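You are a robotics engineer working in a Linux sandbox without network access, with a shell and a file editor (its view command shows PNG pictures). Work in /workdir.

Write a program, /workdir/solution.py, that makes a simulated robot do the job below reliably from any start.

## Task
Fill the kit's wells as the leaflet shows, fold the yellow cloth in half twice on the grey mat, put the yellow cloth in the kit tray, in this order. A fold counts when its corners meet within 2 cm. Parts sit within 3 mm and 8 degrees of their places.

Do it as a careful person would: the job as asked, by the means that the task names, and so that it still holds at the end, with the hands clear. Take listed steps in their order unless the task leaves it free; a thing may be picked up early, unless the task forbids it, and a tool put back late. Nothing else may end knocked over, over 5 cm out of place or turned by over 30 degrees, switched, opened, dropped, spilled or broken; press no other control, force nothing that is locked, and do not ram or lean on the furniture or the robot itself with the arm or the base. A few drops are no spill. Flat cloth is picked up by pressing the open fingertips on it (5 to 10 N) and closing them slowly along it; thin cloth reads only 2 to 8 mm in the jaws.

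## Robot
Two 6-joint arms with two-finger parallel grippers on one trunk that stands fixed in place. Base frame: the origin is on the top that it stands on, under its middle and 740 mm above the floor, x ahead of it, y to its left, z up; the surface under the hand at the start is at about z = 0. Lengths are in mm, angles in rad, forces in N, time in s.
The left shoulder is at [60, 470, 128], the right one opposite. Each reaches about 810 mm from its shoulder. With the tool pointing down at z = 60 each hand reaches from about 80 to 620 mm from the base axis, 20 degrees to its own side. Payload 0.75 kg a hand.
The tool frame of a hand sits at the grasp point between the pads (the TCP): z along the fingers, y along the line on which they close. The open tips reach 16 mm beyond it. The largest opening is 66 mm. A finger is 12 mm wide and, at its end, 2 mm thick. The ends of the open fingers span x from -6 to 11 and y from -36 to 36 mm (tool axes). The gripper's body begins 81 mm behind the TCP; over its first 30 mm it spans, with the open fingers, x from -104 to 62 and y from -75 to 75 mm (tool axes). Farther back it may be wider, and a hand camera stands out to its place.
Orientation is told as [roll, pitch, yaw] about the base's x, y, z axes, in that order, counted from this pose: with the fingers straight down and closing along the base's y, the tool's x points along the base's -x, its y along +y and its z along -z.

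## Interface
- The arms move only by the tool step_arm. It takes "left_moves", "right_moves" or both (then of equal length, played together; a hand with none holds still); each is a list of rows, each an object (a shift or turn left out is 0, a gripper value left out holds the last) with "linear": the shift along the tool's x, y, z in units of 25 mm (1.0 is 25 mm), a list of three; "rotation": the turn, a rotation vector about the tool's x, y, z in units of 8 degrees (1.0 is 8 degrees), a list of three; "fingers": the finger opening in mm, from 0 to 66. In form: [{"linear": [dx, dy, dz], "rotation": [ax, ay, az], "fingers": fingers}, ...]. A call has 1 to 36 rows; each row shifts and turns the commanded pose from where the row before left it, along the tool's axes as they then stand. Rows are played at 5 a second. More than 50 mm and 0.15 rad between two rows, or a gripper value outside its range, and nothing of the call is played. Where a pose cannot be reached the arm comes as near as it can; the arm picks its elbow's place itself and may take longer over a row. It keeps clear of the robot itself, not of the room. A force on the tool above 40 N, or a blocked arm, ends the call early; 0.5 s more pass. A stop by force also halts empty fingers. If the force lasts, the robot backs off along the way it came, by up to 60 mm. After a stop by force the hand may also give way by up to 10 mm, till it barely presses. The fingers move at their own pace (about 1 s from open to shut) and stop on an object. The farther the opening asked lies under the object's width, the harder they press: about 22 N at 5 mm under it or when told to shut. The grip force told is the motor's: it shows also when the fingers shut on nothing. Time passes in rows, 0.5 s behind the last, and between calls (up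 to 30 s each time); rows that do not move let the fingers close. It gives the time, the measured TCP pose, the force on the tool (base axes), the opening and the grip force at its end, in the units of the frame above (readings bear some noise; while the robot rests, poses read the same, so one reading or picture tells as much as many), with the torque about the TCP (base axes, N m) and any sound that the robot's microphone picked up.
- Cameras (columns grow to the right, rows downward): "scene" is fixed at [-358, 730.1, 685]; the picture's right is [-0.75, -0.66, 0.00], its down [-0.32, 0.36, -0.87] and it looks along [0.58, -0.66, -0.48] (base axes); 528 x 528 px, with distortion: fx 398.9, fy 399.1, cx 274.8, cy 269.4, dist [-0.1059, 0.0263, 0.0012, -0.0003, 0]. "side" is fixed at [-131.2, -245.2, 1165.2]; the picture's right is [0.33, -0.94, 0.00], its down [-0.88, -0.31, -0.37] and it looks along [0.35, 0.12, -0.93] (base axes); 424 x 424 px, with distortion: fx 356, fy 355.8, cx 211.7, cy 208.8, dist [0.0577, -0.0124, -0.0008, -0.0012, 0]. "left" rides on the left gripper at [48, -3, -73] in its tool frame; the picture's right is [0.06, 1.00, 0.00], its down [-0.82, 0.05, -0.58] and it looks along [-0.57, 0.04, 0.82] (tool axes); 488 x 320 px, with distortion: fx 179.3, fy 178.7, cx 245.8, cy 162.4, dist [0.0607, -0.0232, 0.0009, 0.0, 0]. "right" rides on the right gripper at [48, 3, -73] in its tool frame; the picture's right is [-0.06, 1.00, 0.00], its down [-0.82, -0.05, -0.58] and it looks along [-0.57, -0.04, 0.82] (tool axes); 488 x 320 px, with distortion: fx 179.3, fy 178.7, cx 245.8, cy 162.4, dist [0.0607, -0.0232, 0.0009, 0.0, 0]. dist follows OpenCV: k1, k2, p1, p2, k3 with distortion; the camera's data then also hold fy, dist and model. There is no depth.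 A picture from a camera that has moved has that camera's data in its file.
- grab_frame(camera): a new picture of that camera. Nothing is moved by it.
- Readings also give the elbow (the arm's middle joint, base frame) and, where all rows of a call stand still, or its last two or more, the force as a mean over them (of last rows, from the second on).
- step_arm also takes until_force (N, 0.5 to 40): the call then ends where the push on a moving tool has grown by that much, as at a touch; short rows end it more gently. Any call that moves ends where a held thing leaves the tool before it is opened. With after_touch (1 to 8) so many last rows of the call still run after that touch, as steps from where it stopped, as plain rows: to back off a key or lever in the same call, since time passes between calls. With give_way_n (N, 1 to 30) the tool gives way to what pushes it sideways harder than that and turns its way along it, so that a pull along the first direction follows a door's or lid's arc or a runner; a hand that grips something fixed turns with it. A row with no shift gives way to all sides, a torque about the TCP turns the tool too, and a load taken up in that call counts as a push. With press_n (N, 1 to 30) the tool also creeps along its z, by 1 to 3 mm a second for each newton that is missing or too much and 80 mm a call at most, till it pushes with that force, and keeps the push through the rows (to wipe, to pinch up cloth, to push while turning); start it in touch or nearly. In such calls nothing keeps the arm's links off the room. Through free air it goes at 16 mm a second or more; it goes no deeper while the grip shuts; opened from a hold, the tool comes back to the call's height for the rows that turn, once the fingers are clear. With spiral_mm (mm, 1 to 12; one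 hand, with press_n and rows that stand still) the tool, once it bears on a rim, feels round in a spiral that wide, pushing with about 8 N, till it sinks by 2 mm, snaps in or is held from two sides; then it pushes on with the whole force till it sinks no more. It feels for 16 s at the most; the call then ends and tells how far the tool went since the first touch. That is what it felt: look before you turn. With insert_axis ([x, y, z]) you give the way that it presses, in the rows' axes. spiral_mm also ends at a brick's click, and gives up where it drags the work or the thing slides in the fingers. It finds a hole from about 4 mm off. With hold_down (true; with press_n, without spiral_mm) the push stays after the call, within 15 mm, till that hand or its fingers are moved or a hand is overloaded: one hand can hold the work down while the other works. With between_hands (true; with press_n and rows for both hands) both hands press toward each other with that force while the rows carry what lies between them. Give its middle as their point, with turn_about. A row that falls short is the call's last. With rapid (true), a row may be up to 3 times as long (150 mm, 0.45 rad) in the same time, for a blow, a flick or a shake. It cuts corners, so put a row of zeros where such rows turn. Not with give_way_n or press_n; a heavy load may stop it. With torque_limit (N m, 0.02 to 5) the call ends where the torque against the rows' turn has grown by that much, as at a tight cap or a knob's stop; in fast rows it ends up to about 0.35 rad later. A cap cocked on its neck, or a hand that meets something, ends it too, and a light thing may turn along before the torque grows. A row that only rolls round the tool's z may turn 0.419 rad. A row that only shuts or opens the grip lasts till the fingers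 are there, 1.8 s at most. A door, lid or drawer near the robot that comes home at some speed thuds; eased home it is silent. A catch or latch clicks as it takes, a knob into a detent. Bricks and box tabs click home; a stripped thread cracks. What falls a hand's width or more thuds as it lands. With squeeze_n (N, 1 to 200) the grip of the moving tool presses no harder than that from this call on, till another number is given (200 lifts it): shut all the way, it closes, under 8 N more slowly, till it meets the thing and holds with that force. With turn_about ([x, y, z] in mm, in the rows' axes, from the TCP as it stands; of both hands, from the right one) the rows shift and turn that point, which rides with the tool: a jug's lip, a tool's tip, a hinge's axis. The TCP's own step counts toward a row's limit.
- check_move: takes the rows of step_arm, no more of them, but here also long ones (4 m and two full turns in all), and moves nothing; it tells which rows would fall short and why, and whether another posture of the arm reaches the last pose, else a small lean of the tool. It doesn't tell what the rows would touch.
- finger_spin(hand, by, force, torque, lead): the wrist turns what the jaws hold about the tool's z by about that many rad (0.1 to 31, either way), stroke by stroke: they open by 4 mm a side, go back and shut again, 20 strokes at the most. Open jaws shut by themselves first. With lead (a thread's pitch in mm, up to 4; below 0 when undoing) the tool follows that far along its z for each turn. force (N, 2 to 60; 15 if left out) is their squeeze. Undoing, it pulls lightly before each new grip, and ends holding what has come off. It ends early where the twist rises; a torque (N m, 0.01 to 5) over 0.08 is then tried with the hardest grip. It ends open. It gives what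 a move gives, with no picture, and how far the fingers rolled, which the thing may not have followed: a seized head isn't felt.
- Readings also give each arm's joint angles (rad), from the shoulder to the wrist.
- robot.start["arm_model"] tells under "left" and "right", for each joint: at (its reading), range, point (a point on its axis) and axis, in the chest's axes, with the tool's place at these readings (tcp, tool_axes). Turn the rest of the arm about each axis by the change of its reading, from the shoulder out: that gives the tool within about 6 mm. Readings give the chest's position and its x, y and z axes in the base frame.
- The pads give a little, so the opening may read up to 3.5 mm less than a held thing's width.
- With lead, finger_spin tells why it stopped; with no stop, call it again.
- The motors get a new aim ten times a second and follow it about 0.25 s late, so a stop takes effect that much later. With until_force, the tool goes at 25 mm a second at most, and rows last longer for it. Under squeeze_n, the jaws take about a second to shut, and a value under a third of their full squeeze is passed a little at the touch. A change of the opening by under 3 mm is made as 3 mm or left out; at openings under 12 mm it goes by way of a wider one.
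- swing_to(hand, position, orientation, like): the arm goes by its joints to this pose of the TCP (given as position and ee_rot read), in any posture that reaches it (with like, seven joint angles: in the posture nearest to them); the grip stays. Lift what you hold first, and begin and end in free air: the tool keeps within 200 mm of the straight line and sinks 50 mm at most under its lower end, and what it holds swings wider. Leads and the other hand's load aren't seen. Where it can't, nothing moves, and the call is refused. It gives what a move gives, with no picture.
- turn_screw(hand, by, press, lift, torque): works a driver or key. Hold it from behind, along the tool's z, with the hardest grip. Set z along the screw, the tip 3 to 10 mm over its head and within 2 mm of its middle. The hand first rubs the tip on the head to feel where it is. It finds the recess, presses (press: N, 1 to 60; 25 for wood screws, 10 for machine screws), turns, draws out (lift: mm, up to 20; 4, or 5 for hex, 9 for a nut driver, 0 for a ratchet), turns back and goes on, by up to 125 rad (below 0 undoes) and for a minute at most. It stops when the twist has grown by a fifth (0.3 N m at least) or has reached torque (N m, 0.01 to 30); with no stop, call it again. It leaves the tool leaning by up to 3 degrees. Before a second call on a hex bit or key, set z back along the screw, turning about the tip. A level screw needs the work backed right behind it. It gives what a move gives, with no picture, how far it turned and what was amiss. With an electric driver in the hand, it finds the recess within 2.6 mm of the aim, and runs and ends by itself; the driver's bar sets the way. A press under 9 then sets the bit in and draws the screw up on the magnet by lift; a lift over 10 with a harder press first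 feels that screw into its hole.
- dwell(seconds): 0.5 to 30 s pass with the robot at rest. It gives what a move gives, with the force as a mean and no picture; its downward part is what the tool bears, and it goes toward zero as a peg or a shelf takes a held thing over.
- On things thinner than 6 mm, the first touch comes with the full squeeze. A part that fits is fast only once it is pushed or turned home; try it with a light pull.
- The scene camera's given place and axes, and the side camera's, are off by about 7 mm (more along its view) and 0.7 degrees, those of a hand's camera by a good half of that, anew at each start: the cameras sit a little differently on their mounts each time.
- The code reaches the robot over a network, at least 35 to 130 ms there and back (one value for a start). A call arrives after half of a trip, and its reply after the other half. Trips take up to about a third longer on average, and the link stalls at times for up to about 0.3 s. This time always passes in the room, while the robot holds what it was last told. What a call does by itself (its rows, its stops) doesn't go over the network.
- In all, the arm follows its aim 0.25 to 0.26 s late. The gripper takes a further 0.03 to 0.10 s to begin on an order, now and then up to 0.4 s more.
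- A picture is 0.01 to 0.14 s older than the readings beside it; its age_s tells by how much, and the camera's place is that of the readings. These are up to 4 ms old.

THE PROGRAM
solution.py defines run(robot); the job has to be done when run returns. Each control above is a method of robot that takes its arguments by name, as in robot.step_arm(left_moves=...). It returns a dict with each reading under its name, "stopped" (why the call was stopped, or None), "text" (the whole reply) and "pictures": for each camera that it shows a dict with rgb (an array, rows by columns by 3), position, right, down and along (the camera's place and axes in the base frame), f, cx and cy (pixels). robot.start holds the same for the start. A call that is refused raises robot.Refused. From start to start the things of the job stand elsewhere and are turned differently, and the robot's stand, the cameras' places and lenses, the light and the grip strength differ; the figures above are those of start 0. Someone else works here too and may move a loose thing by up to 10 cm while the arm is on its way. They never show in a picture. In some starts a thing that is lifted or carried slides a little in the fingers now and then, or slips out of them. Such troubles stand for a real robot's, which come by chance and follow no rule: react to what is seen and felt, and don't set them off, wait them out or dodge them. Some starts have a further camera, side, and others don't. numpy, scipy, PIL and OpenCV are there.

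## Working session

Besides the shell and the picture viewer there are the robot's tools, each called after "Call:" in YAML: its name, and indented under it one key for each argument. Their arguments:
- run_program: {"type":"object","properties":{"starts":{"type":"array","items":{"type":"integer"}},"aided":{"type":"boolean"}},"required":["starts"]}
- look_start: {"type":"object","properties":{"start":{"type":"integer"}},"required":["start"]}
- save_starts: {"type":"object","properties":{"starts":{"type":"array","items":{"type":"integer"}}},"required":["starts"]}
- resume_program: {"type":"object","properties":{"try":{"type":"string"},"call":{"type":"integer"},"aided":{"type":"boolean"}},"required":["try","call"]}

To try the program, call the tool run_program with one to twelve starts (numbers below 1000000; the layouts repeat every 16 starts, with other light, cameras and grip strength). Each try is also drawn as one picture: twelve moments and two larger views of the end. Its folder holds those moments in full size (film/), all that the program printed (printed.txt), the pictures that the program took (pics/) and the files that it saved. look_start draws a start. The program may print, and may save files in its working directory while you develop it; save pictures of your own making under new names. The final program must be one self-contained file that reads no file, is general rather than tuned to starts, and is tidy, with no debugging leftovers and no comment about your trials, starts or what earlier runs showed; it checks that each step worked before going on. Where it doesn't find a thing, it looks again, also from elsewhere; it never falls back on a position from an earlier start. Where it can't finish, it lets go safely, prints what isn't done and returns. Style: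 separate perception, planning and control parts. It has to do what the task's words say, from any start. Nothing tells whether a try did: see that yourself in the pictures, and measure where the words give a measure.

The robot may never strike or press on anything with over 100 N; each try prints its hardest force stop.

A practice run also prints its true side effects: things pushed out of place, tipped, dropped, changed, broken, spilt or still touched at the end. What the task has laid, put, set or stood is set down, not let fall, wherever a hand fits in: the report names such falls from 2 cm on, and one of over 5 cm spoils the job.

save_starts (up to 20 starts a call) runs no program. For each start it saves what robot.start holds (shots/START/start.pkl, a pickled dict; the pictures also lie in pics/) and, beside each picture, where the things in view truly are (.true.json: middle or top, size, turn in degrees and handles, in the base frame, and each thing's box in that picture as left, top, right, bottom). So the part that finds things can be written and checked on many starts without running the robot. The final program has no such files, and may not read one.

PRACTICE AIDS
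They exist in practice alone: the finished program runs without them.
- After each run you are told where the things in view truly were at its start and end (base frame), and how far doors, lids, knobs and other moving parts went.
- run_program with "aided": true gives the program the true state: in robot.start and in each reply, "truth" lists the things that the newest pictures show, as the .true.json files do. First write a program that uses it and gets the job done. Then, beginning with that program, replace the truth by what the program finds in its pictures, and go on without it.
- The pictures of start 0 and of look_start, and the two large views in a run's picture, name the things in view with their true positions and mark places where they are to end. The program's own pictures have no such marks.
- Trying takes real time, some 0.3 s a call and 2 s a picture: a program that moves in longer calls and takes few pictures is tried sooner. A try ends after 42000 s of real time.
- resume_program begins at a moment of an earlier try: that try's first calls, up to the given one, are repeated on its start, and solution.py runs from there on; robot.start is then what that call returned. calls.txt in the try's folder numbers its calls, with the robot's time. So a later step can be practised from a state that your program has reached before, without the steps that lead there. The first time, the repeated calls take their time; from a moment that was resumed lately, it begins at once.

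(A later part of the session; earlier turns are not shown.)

```bash
cd /workdir; cat dev/job.py; cat dev/bench.py
```

```text
"""the whole job under the harness: logs the truth beside what the program sees"""
import os,re
from harness import *
from prog import *
START=int(re.search(r'start(\d+)',os.getcwd()).group(1)) if 'start' in os.getcwd() else 0
def ints(a): return np.round(a).astype(int).tolist()
class TimeUp(BaseException): pass
def apart(r):
    C=r.corners(); return np.sort(norm(C[:,None]-C)[np.triu_indices(4,1)])
def hooks(r,cap=1e9,after=None):
    """after(r,cloth) runs after each look"""
    r.keep.update(looks=[],snaps=[]); survey0=P.survey; make0=P.Cloth.make; r.move=r.made=None
    def survey(d):
        scene,o=survey0(d); tc=r.truth['kit tray']['centre']; r.off=scene.tray*placed(tc[0],tc[1],0).inverse(); r.d=d
        r.keep.update(arms=d.arms,scene=scene,off=r.off); return scene,o
    def make(c,move): r.move=move; make0(c,move); r.made=move
    def which(c):
        dist=norm((r.off(r.corners())-c.tip)[:,:2]); return f'c{dist.argmin()}@{dist.min():.0f} m{c.merit:.2f}'
    def looked(c,n):
        idx=[i for i,x in enumerate(r.calls) if x['name']=='grab_frame'][-n]; C=r.off(r.corners()); t=r.truth['yellow cloth']; s,sk,st=c.outline.shape()
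        m=r.made; r.made=None; kind=m.kind if m else 'none'; r.keep['looks'].append((kind,idx,len(r.calls)))
        seen=('| seen',round(c.outline.area/900),ints(s),round(sk/DEG,1),round(st,1),'ok' if c.outline.has_form(c.form) else 'not')
        if kind in ('first fold','second fold','smooth','stow'):
            end,way=(np.mean([s.poses[i](TIP) for s in m.sweeps.values()],0) for i in (-1,-2)); laid=placed(*end[:2],bearing(end-way))
            r.say('RESULT',kind,'pairs',ints(apart(r)),'C',ints(laid.inverse()(C)),t['top_z'],*seen)
        else: r.say('LOOK',kind,n,ints(C),ints(apart(r)),t['lies_open'],t['top_z'],*seen)
        if after: after(r,c,kind)
        if r.time>cap and (c.form==0 or c.spoilt): raise TimeUp
    def snap(tag):
        m=r.move; sw=m.sweeps
        if not (tag in ('second fold pinch','clasp down','smooth pinch','stow pinch','smooth land') or (tag.endswith('pinch') and not m.force)): return
        n0=len(r.calls); [r.d.look(n) for n in (min(sw),'scene')]; r.keep['snaps'].append((tag,n0,len(r.calls))); C=r.off(r.corners())
        if m.kind=='second fold':
            a,b=(sw[n].poses[1 if tag.endswith(('tent','down','sunk','pinch')) else -1](TIP) for n in ('left','right')); f=line_across(a,b)[0]
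        elif m.kind in ('smooth','stow'):
            p=r.d.hands['right'].pose; f=placed(*p(TIP)[:2],bearing(-sw['right'].side*p.R[:,1]))
        else: f=Pose()
        r.say(tag,ints(f.inverse()(C)),[ints(f.inverse()(r.d.hands[n].pose(TIP))) for n in sorted(sw)],[r.d.hands[n].gap for n in sorted(sw)],r.truth['yellow cloth']['top_z'])
    P.survey,P.Cloth.make,P.WHICH,P.LOOKED,P.SNAP=survey,make,which,looked,snap
def job(cap=1e9,after=None,before=None):
    def body(r):
        hooks(r,cap,after)
        if before: before(r)
        P.print=lambda *a: (r.say('PRINT',*a),print(*a))
        try: P.run(r)
        except TimeUp: r.say('time up')
    return harnessed(body)
"""helpers for second-fold benches"""
from job import *
def near_parts_only():
    put0=P.Kit.put_in
    def put_in(k,part):
        x,y,_=k.scene.parts[part].p
        if y>-175 and x<440: put0(k,part)
    P.Kit.put_in=put_in
def stack(r,tag):
    """the corners from the bottom up as they lay at the landing, in the place's frame"""
    C=PACKET_PLACES[0].inverse()(r.off(r.corners()))[r.order]
    r.say('STACK',tag,round(pdist(C).max(),1),np.round(C[[0,2,3]]-C[1],0).astype(int).tolist(),ints(C[1]),r.truth['yellow cloth']['top_z'])
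def note_order(r):
    C=PACKET_PLACES[0].inverse()(r.off(r.corners())); r.order=np.lexsort((-C[:,2],C[:,0]<C[:,0].mean()))[[0,1,3,2]]
```

```bash
cd /workdir; cat src/65_grips.py src/84_cloth.py src/45_find_cloth.py
```

```text
class Grips:
    """The hands as they drag, pinch, carry and release the cloth."""

    def __init__(self, driver, scene):
        self.driver, self.scene, self.hands = driver, scene, driver.hands

    def park(self, name):
        """Takes a hand out of the other's way; that one gives way first if it has to."""
        try:
            if norm(self.hands[name].goal.p - PARKS[name].p) > 30:
                self.driver.swing(self.scene, name, PARKS[name], FULL_GAP)
        except Hindered:
            for each in (OTHER[name], name):
                self.driver.swing(self.scene, each, PARKS[each], FULL_GAP)

    def approach(self, sweeps):
        """Brings the hands above their first stops."""
        if "right" not in sweeps:
            self.park("right")
        elif norm((self.hands["left"].goal.p - sweeps["right"].poses[0].p)[:2]) < 300:
            self.park("left")
        for name in sorted(sweeps, reverse=True):
            self.driver.swing(self.scene, name, sweeps[name].poses[0].shifted(HOVER * Z), sweeps[name].gap)

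    def hover(self, sweeps, height):
        goals = {name: sweep.poses[0].shifted(height * Z) for name, sweep in sweeps.items()}
        if any(norm(self.hands[name].goal.p - goal.p) > 1 for name, goal in goals.items()) and self.driver.move(goals, speed=120):
            raise Hindered("a hand met something")

    def set_down(self, sweeps, tolerance, force):
        """Presses the fingertips on the cloth with a force; with none, they just stand at their height."""
        above = {name: sweep.poses[0].shifted(12 * Z) for name, sweep in sweeps.items()}
        self.hover(sweeps, 32)
        for name in sweeps:
            self.hands[name].accept()
        if self.driver.move(above, speed=50):
            raise Hindered("a hand met something")
        self.driver.settle(above, tolerance=tolerance, tries=4, upright=0 if force else 1)
        self.driver.move({name: sweep.poses[0] for name, sweep in sweeps.items()}, speed=25)
        LOG("touch", *[f"{name[0]} {(sweep.poses[0].inverse()(self.hands[name].pose(TIP)) - TIP) * [1, -sweep.side, -1]}" for name, sweep in sweeps.items()])
        if force:
            self.driver.press(sweeps, force)
        else:
            self.driver.settle({name: sweep.poses[0] for name, sweep in sweeps.items()}, tolerance=1.6, upright=1.6)
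            LOG("stands", *[f"{name[0]} {self.hands[name].pose(TIP) - sweep.poses[0](TIP)}" for name, sweep in sweeps.items()])

    def drag(self, move):
        """Draws the cloth along under the fingertips."""
        self.set_down(move.sweeps, 3.0, move.force)
        self.driver.move({name: sweep.poses[1] for name, sweep in move.sweeps.items()}, speed=60)
        self.driver.relax()
        self.lift(move.sweeps)

    def lay(self, move):
        """Grasps the cloth, takes it through the stops and lets go."""
        if move.kind == "second fold":
            self.pinch_in_turn(move.sweeps, move.force)
        elif move.kind == "stow":
            self.clasp(move.sweeps, move.force)
        elif move.force:
            self.pinch(move.sweeps, move.force)
        else:
            self.skim(move.sweeps, np.inf if move.kind == "peel" else 3.55)
        SNAP(move.kind + " pinch")
        self.carry(move.sweeps, slice(1, move.summit + 1))
        SNAP(move.kind + " hang")
        self.carry(move.sweeps, slice(move.summit + 1, None))
        self.driver.settle({name: sweep.poses[-1] for name, sweep in move.sweeps.items()}, tolerance=1.5, tries=2, upright=1)
        SNAP(move.kind + " land")
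        self.let_go(move.sweeps, PACKET_DRAW if move.kind == "second fold" else DRAW_OFF)
        SNAP(move.kind + " left")

    def pinch(self, sweeps, force):
        """Presses the open fingertips on the cloth and shuts them along it."""
        self.set_down(sweeps, 1.0, force)
        self.driver.shut_slowly(sweeps)
        self.check_hold(sweeps)

    def skim(self, sweeps, thickest):
        """Shuts the fingers a little lower each time till they have a good hold, which so is on the top layer alone."""
        self.set_down(sweeps, 1.0, 0)
        names = list(sweeps)
        while names:
            self.driver.shut_slowly(names)
            LOG("skim", *[f"{name[0]} z {self.hands[name].pose(hand_points(8))[:, 2].min():.1f} gap {self.hands[name].gap}" for name in names])
            names = [name for name in names if self.hands[name].gap < 1.75 and self.hands[name].goal(TIP)[2] > -2.5]
            if names:
                self.driver.grip({name: sweeps[name].gap for name in names})
                self.driver.move({name: self.hands[name].goal.shifted(-Z) for name in names}, speed=20)
        self.check_hold(sweeps)
        if max(self.hands[name].gap for name in sweeps) > thickest:
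            raise Hindered("a hand has caught more than the top layer")

    def pinch_in_turn(self, sweeps, force):
        """Pinches the closed edge and draws it on, so that the table's drag arches both layers up to the open edge, and shuts on them there."""
        right, left = sweeps["right"], sweeps["left"]
        self.hover(sweeps, 45)
        self.pinch({"right": right}, force)
        raised, above = right.poses[0].shifted(ARCH_TOP * Z), left.poses[1].shifted(40 * Z)
        self.driver.move({"right": [raised, right.poses[1]], "left": [self.hands["left"].goal, above]}, 40, {"left": ARCH_GAP})
        axes = line_across(left.poses[1](TIP), right.poses[1](TIP))[0].R
        for tries_left in (2, 1, 0):
            if self.pinch_arch(left.poses[1], axes) or not tries_left:
                break
            self.driver.grip({"left": ARCH_GAP})
            self.driver.move({"left": above}, speed=50)
        self.check_hold(sweeps)

    def pinch_arch(self, pose, axes):
        """Shuts the left hand, which stands above a pose, on the strip's middle along x; tells whether it then holds four plies there."""
        def middle_from(point):
            middle = strip_middle(self.driver.look("left"), Pose(at_height(point, 0), axes))
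            SNAP("middle", middle, point, axes)
            return 2.0 if middle is None else middle

        hand = self.hands["left"]
        aim = pose.shifted(np.clip(middle_from(pose(TIP)), -10, 10) * axes[:, 0])
        self.driver.move({"left": [aim.shifted(25 * Z), aim]}, speed=50)
        self.driver.settle({"left": aim}, tolerance=1.0, upright=1)
        SNAP("tent down")
        self.driver.shut_slowly(["left"])
        return -4 < middle_from(hand.pose(TIP)) < 8 and 2.5 < hand.gap < 7

    def clasp(self, sweeps, force):
        """Slides the outer finger along the table under a fold that lies before the inner one, and shuts on it."""
        self.set_down(sweeps, 1.2, 0)
        self.driver.press(sweeps, force, thickness=0)
        SNAP("clasp down")
        self.driver.slide_fingers({name: sweep.side for name, sweep in sweeps.items()}, 0)
        self.driver.await_shut(sweeps)
        self.check_hold(sweeps)

    def check_hold(self, names):
        self.driver.relax()
        LOG("pinched", *[f"{name[0]} {round(self.hands[name].force[2])}N gap {self.hands[name].gap}" for name in names])
        if min(self.hands[name].gap for name in names) < 0.7:
            raise Hindered("a hand has missed the cloth")

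    def carry(self, sweeps, stops):
        """Takes the hands through some of their stops together, to the end even if the cloth slips from one."""
        routes = {name: sweep.poses[stops] for name, sweep in sweeps.items()}
        for _ in range(4):
            if not self.driver.move(routes, speed=105):
                return
            passed = min(np.argmin([norm(pose.p - self.hands[name].pose.p) for pose in route]) for name, route in routes.items())
            routes = {name: route[passed:] for name, route in routes.items()}

    def let_go(self, sweeps, draw):
        """Opens the hands a little and draws them on by some way, so that the pinched ridge leans or falls over as a fold."""
        self.driver.grip({name: self.hands[name].gap + RELEASE_GAP for name in sweeps})
        self.driver.move({name: self.hands[name].goal.shifted(3 * Z - draw * sweep.side * unit(sweep.poses[-1].R[:, 1] * [1, 1, 0]))
                          for name, sweep in sweeps.items()}, speed=60)
        self.lift(sweeps)

    def give_up(self, sweeps):
        """Smooths out what the hands have pinched, and leaves them clear of it."""
        self.driver.relax()
        holding = [name for name in sweeps if self.hands[name].holds]
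        if holding:
            self.driver.slide_fingers(dict.fromkeys(holding, 0), max(sweep.gap for sweep in sweeps.values()) + 4)
        self.lift(sweeps)

    def lift(self, names):
        self.driver.move({name: self.hands[name].goal.shifted(70 * Z) for name in names}, speed=80)


# ======================================================================================
# The job: the cloth
# ======================================================================================

class Cloth:
    """Opens and folds the cloth and lays it in the tray, judging from its outline after each move what has to come next."""

    FORM_AFTER = {"pull": SHEET, "spread away": SHEET, "spread near": SHEET, "first fold": STRIP, "peel": STRIP, "second fold": PACKET}
    MOST_MOVES, MOVES_TO_REDO = 60, 9

    def __init__(self, driver, scene, outline):
        self.driver, self.scene, self.outline = driver, scene, outline
        self.grips, self.planner = Grips(driver, scene), ClothPlanner(driver.arms, scene)
        self.form, self.spoilt, self.tried, self.made, self.left_at = SHEET, False, [], [], []
        self.moves_left = self.MOST_MOVES
        self.look(outline.centre)

    @property
    def is_neat(self):
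        """Whether the cloth looks as it should in its form; less is asked once half of the moves are used up."""
        return self.outline.has_form(self.form, np.clip((self.MOST_MOVES / 2 - self.moves_left) / 4, 0, 4))

    def fold_twice(self):
        self.work_till(lambda: self.form == PACKET and not self.spoilt)

    def stow(self):
        """Lays the packet in the tray, and tells whether its folds have held."""
        self.work_till(lambda: self.spoilt or self.outline.lies_in_bay(self.scene.tray))
        if not (self.spoilt or self.is_neat):
            raise Unfinished("the cloth lies in the tray, but its corners may not meet")
        return not self.spoilt

    def work_till(self, is_done):
        failures, shifted = 0, False
        while self.moves_left:
            self.moves_left -= 1
            options = self.planner.next_moves(self.outline, self.form, self.spoilt, self.tried, self.made, self.left_at)
            moves = list(itertools.islice(options, failures + 1))
            if not moves:
                if self.spoilt or self.form == SHEET:
                    raise Unfinished("the hands can't get at the cloth")
                self.spoilt = True
                continue
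            move, spot = moves[-1], self.outline.centre
            LOG("MOVE", move.kind, round(merit_of(move.sweeps)), {n: (s.poses[0](TIP), np.round(s.poses[0].R[:, 2] * 100), np.round(s.poses[-1].R[:, 2] * 100)) for n, s in move.sweeps.items()})
            try:
                self.grips.approach(move.sweeps)
                shifted = not shifted and any(self.outline.has_moved(self.driver.look(name)) for name in move.sweeps)
                if not shifted:
                    self.make(move)
                    failures, spot = 0, move.middle
            except Hindered as reason:
                LOG("HINDERED", reason)
                failures += 1
            self.look(spot)
            self.spoilt = self.form != SHEET and self.moves_left >= self.MOVES_TO_REDO and (self.spoilt or not self.is_neat)
            if is_done():
                return
        raise Unfinished("the cloth doesn't come to lie as it should")

    def make(self, move):
        self.tried.append(move.kind)
        try:
            self.grips.drag(move) if move.is_drag else self.grips.lay(move)
        except Hindered:
            self.grips.give_up(move.sweeps)
            raise
        self.form = self.FORM_AFTER.get(move.kind, self.form)
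        self.made = [move.kind] if self.spoilt else self.made + [move.kind]
        self.left_at = [move.sweeps[name].poses[-1](TIP) for name in sorted(move.sweeps)]

    def look(self, spot):
        """Finds the cloth's outline round a spot; looks on where it goes out of sight, and elsewhere if it isn't there."""
        views, elsewhere, unsure = [], list(SEARCH_SPOTS), 0
        while unsure < 3:
            name = "right" if spot[1] < -100 else "left"
            self.grips.park(OTHER[name])
            for pose in cloth_lookouts(self.driver.arms[name], spot, {SHEET: 150, STRIP: 90}.get(self.form, 70)):
                with contextlib.suppress(Hindered):
                    self.driver.swing(self.scene, name, pose, FULL_GAP)
                views.append(self.driver.look(name))
            self.outline = Outline(views, self.scene, spot, 400, 2)
            if self.outline.area < 0.05 * CLOTH_SIDE ** 2:
                if not elsewhere:
                    raise Unfinished("the cloth can't be found")
                spot, views = elsewhere.pop(), []
            elif self.outline.sure.mean() > 0.97:
                break
            else:
                spot, unsure = self.outline.points[~self.outline.sure].mean(0), unsure + 1
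        LOOKED(self, len(views))


# ======================================================================================
# The job as a whole
# ======================================================================================

STEPS = ["fill the wells", "fold the cloth twice", "put the folded cloth in the tray"]


def run(robot):
    driver, done = Driver(robot), 0
    try:
        scene, outline = survey(driver)
        kit = Kit(driver, scene)
        kit.fill()
        done = 1
        cloth = Cloth(driver, scene, outline)
        while done < len(STEPS):
            cloth.fold_twice()
            done = 2
            kit.check_tray()
            done = 3 if cloth.stow() else 1
        print("Done: the wells are filled, and the cloth is folded twice and lies in the tray.")
    except Exception as reason:
        LOG(__import__("traceback").format_exc())
        print(f"Not done: {', '.join(STEPS[done:])}.  Reason: {reason}.")
        with contextlib.suppress(robot.Refused):
            driver.retire()


# ======================================================================================
# Perception: the cloth
# ======================================================================================

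# The forms that the cloth takes in turn, and for each the least and the greatest lengths of its sides, its greatest skew in
# degrees and the greatest stray of its outline.
SHEET, STRIP, PACKET = range(3)
FORMS = {SHEET: (286, 312, 4, 10.5), STRIP: ([138, 138, 280, 280], [156, 156, 312, 312], 5, 14), PACKET: (134, 164, 4.5, 5)}


@dataclass(eq=False)
class Corner:
    """A corner of the cloth's outline: its tip, the way into it, how much it looks like one of the cloth's own, and its place on the outline."""
    tip: np.ndarray
    inward: np.ndarray
    merit: float
    place: int


class Outline:
    """The outline of the cloth within a square round a spot, each place as the views from most nearly above show it."""

    def __init__(self, views, scene, spot, half, cell, height=1.5):
        self.origin, count = at_height(spot, height) - [half, half, 0], int(2 * half / cell)
        axis = (np.arange(count) + 0.5) * cell - 0.5
        points = self.origin + np.stack(np.meshgrid(axis, axis, [0]), -1)[:, :, 0]
        values, weights = [], []
        for view in views:
            pixels, sight = view.project(points).astype(np.float32), points - view.pose.p
            values.append(cv2.remap(view.yellowness, pixels, None, cv2.INTER_LINEAR))
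            weights.append(view.lookup(view.hidden, pixels)[1] * (300 * sight[..., 2] / norm(sight) ** 2) ** 16)
        best = np.max(weights, 0)
        value = np.average(values, 0, np.array(weights) + 1e-30)
        value[(best == 0) | (abs(scene.leaflet.inverse()(points)) < LEAFLET_HALF + 9 * Z).all(-1)] = 0
        size = (int(count * cell),) * 2
        self.unseen = cv2.copyMakeBorder(cv2.resize(np.uint8(best == 0), size)[1:-1, 1:-1], 1, 1, 1, 1, cv2.BORDER_CONSTANT, value=1)
        sheen = (value > 0.18) & (abs(scene.mat.inverse()(points)) < MAT_HALF + [-8, -8, 99]).all(-1)
        value = np.maximum(value, 0.6 * cv2.erode(np.uint8(sheen), np.ones((3, 3)), iterations=int(4 / cell)))
        mask = np.uint8(cv2.resize(value.astype(np.float32), size, interpolation=cv2.INTER_CUBIC) > 0.45)
        contours = cv2.findContours(mask, cv2.RETR_EXTERNAL, cv2.CHAIN_APPROX_NONE)[0]
        contour = max(contours, key=cv2.contourArea, default=np.zeros((1, 1, 2), np.int32))
        self.area = cv2.contourArea(contour)
        self.mask = cv2.drawContours(np.zeros_like(mask), [contour], 0, 1, -1)
        self.centre = self.origin * [1, 1, 0] + np.r_[np.argwhere(self.mask).mean(0)[::-1], 0]
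        self.points = self.origin * [1, 1, 0] + self.evened(contour[::-1, 0])
        self.sure = self.at(cv2.dilate(self.unseen, np.ones((7, 7))), self.points) == 0

    @staticmethod
    def evened(contour):
        """Points 1 mm apart on a closed line of cells."""
        line = gaussian_filter1d(contour.astype(float), 1, axis=0, mode="wrap")
        line = np.r_[line, line[:1]]
        run = np.r_[0, np.cumsum(norm(np.diff(line, axis=0)))]
        steps = np.arange(0, max(run[-1], 1))
        return np.c_[np.interp(steps, run, line[:, 0]), np.interp(steps, run, line[:, 1]), 0 * steps]

    def at(self, image, points):
        cells = np.clip(np.rint(points - self.origin).astype(int), 0, len(image) - 1)
        return image[cells[..., 1], cells[..., 0]]

    def along(self, place, steps):
        return self.points[(place + np.asarray(steps)) % len(self.points)]

    def corners(self):
        """The outline's outward corners, anticlockwise: the sharp ones, and those whose tip is tucked in."""
        places, found = np.arange(len(self.points)), []
        for step, corner_at in ((12, self.sharp_corner), (40, self.blunt_corner)):
            ahead, behind = (unit(self.along(places, sign * step) - self.points) for sign in (1, -1))
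            opening = np.arctan2(np.cross(ahead, behind)[:, 2], (ahead * behind).sum(1)) % (2 * np.pi)
            sharpest = (opening == minimum_filter1d(opening, 7 + 2 * step, mode="wrap")) & (opening < 150 * DEG)
            found += map(corner_at, np.flatnonzero(sharpest & minimum_filter1d(self.sure, 31, mode="wrap")))
        kept = []
        for corner in sorted(found, key=lambda corner: -corner.merit):
            if all(norm(self.points[corner.place] - self.points[other.place]) > 28 for other in kept):
                kept.append(corner)
        return sorted(kept, key=lambda corner: corner.place)

    def outer_corners(self):
        """Four different corners that lie far out along the diagonals, anticlockwise from the near right one; the cloth's own go first."""
        ways = heading((np.arange(4) - 1.5) * np.pi / 2)
        corners = self.corners() + [self.sharp_corner(place) for place in (self.points @ ways.T).argmax(0)]
        tips = np.array([corner.tip for corner in corners])
        merits = tips @ ways.T + [[50 * corner.merit] for corner in corners]
        fours = itertools.product(*np.argsort(-merits, 0)[:5].T)
        return [corners[index] for index in max(fours, key=lambda four: merits[four, range(4)].sum() - 1e3 * (pdist(tips[list(four)]) < 30).sum())]

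    def arms_at(self, place, first, last):
        """The outline's two stretches on either side of a place: their middles and ways, the angle between them and how crooked they are."""
        arms = np.array([self.along(place, sign * np.arange(first, last)) for sign in (1, -1)])
        half = (last - first) // 2
        middles, ways = arms.mean(1), unit(arms[:, half:].mean(1) - arms[:, :half].mean(1))
        angle = np.arctan2(np.cross(*ways)[2], ways[0] @ ways[1]) % (2 * np.pi)
        return middles, ways, angle, abs(np.cross(arms - middles[:, None], ways[:, None])[..., 2]).mean()

    def sharp_corner(self, place):
        middles, ways, angle, crooked = self.arms_at(place, 4, 27)
        blunt = abs(np.cross(self.points[place] - middles, ways)[:, 2]).mean()
        merit = np.exp(-((angle - 88 * DEG) / (30 * DEG)) ** 2 - (crooked / 0.8) ** 2 - (blunt / 3.5) ** 2)
        return Corner(self.points[place], unit(ways.sum(0)), merit, place)

    def blunt_corner(self, place):
        middles, ways, angle, crooked = self.arms_at(place, 30, 90)
        if abs(angle - 88 * DEG) > 45 * DEG:
            return self.sharp_corner(place)
        tip = middles[0] + ways[0] * np.cross(middles[1] - middles[0], ways[1])[2] / np.sin(angle)
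        merit = 0.6 * np.exp(-((angle - 85 * DEG) / (30 * DEG)) ** 2 - (crooked / 2) ** 2 - (norm(self.points - tip).min() / 25) ** 2)
        return Corner(tip, unit(ways.sum(0)), merit, place) if merit > 0.1 else self.sharp_corner(place)

    def edge(self, first, second):
        """The outline from one corner on to another."""
        return np.r_[[first.tip], self.along(first.place, np.arange(30, (second.place - first.place) % len(self.points) - 29)), [second.tip]]

    def foothold(self, tip, inner, gap):
        """The place nearest to a corner at which both fingertips, open by gap along inner, stand on the cloth; None if there is none."""
        axes = np.array([inner, np.cross(Z, inner)])
        steps = grid(np.arange(10, 75, 1.5), np.arange(-54, 55, 1.5))
        feet = np.r_[[(-gap / 2 - 7, 0)], grid([-gap / 2, gap / 2], [-13, 13])] @ axes
        steps = steps[self.at(self.mask, tip + steps[:, None] @ axes + feet).all(1)]
        return tip + steps[(abs(steps) @ [2.5, 1]).argmin()] @ axes if len(steps) else None

    def side_line(self, start, end):
        """The straight line, in homogeneous form, that fits the outline between two of its corners."""
        x, y, _ = placed(*start[:2], bearing(end - start)).inverse()(self.points).T
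        near = self.points[(abs(y) < 25) & (x > 15) & (x < norm(end - start) - 15)]
        along_x, along_y, x, y = cv2.fitLine(np.float32(np.r_[near, [start, end]][:, :2]), cv2.DIST_HUBER, 0, 0.01, 0.001).ravel().astype(float)
        return np.cross([x, y, 1], [along_x, along_y, 0])

    def quad(self, way):
        """The points in which the lines of the four sides meet, anticlockwise, the first side running most nearly in this way."""
        turn = cv2.minAreaRect(self.points[:, :2].astype(np.float32))[2] * DEG
        tips = self.points[(self.points @ heading(turn + (np.arange(4) + 0.5) * np.pi / 2).T).argmax(0)]
        lines = np.array([self.side_line(*ends) for ends in zip(tips, np.roll(tips, -1, 0))])
        meets = np.cross(np.roll(lines, 1, 0), lines)
        tips = np.nan_to_num(meets / (meets[:, 2:] + 1e-9)) * [1, 1, 0]
        return np.roll(tips, -(unit(np.roll(tips, -1, 0) - tips) @ way).argmax(), 0)

    def long_way(self, toward):
        """The way in which the quad's longer sides run, the one of the two that leads more toward another."""
        tips = self.quad(X)
        along = unit(max(tips[[1, 2]].sum(0) - tips[[0, 3]].sum(0), tips[[2, 3]].sum(0) - tips[[0, 1]].sum(0), key=norm))
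        return along * np.sign(along @ toward)

    def shape(self):
        """The lengths of the quad's sides from the shortest up, how far its corners are from square, and how far the outline strays from it."""
        tips = self.quad(X)
        sides = np.roll(tips, -1, 0) - tips
        beyond = np.cross(self.points[:, None] - tips, unit(sides))[..., 2]
        return np.sort(norm(sides)), np.arcsin(abs((unit(sides) * np.roll(unit(sides), 1, 0)).sum(1)).max()), abs(beyond.max(1)).max()

    def has_form(self, form, slack=0.0):
        """Whether the outline is that of the cloth lying in this form, to within some slack."""
        sides, skew, stray = self.shape()
        least, most, most_skew, most_stray = FORMS[form]
        return (sides > np.subtract(least, slack)).all() and (sides < most).all() and skew < (most_skew + slack / 4) * DEG and stray < most_stray + slack

    def lies_in_bay(self, tray):
        x, y, _ = tray.inverse()(self.points).T
        return -TRAY_RIM[0] < x.min() and x.max() < FOAM_FRONT + 8 and abs(y).max() < TRAY_RIM[1]

    def has_moved(self, view):
        """Whether a view shows bare table well inside the outline."""
        inside = np.argwhere(cv2.erode(self.mask, np.ones((21, 21)))[::4, ::4])[:, ::-1] * 4
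        values, seen = view.lookup(view.yellowness, view.project(self.origin + np.c_[inside, np.zeros(len(inside))]))
        LOG("bare", seen.sum(), (values[seen] < 0.12).sum())
        return (values[seen] < 0.12).sum() > 25 + 0.03 * seen.sum()


def strip_middle(view, place):
    """How far along a frame's x the middle between the strip's two ends lies, as seen near its y = 0; None if they aren't both seen."""
    steps = np.arange(75, 170, 0.5)
    rays = grid([1, -1], np.arange(-10, 31, 2), steps).reshape(2, -1, len(steps), 3)
    points = place(np.stack([rays[..., 0] * rays[..., 2], rays[..., 1], np.full(rays.shape[:-1], 3)], -1))
    values, seen = view.lookup(view.yellowness, view.project(points))
    ends = (seen & (values > 0.45)).argmin(-1)
    whole = ((ends > 0) & (seen.cumprod(-1).sum(-1) > ends + 6)).all(0)
    return np.median(steps[ends[0, whole]] - steps[ends[1, whole]]) / 2 if whole.sum() > 2 else None
```

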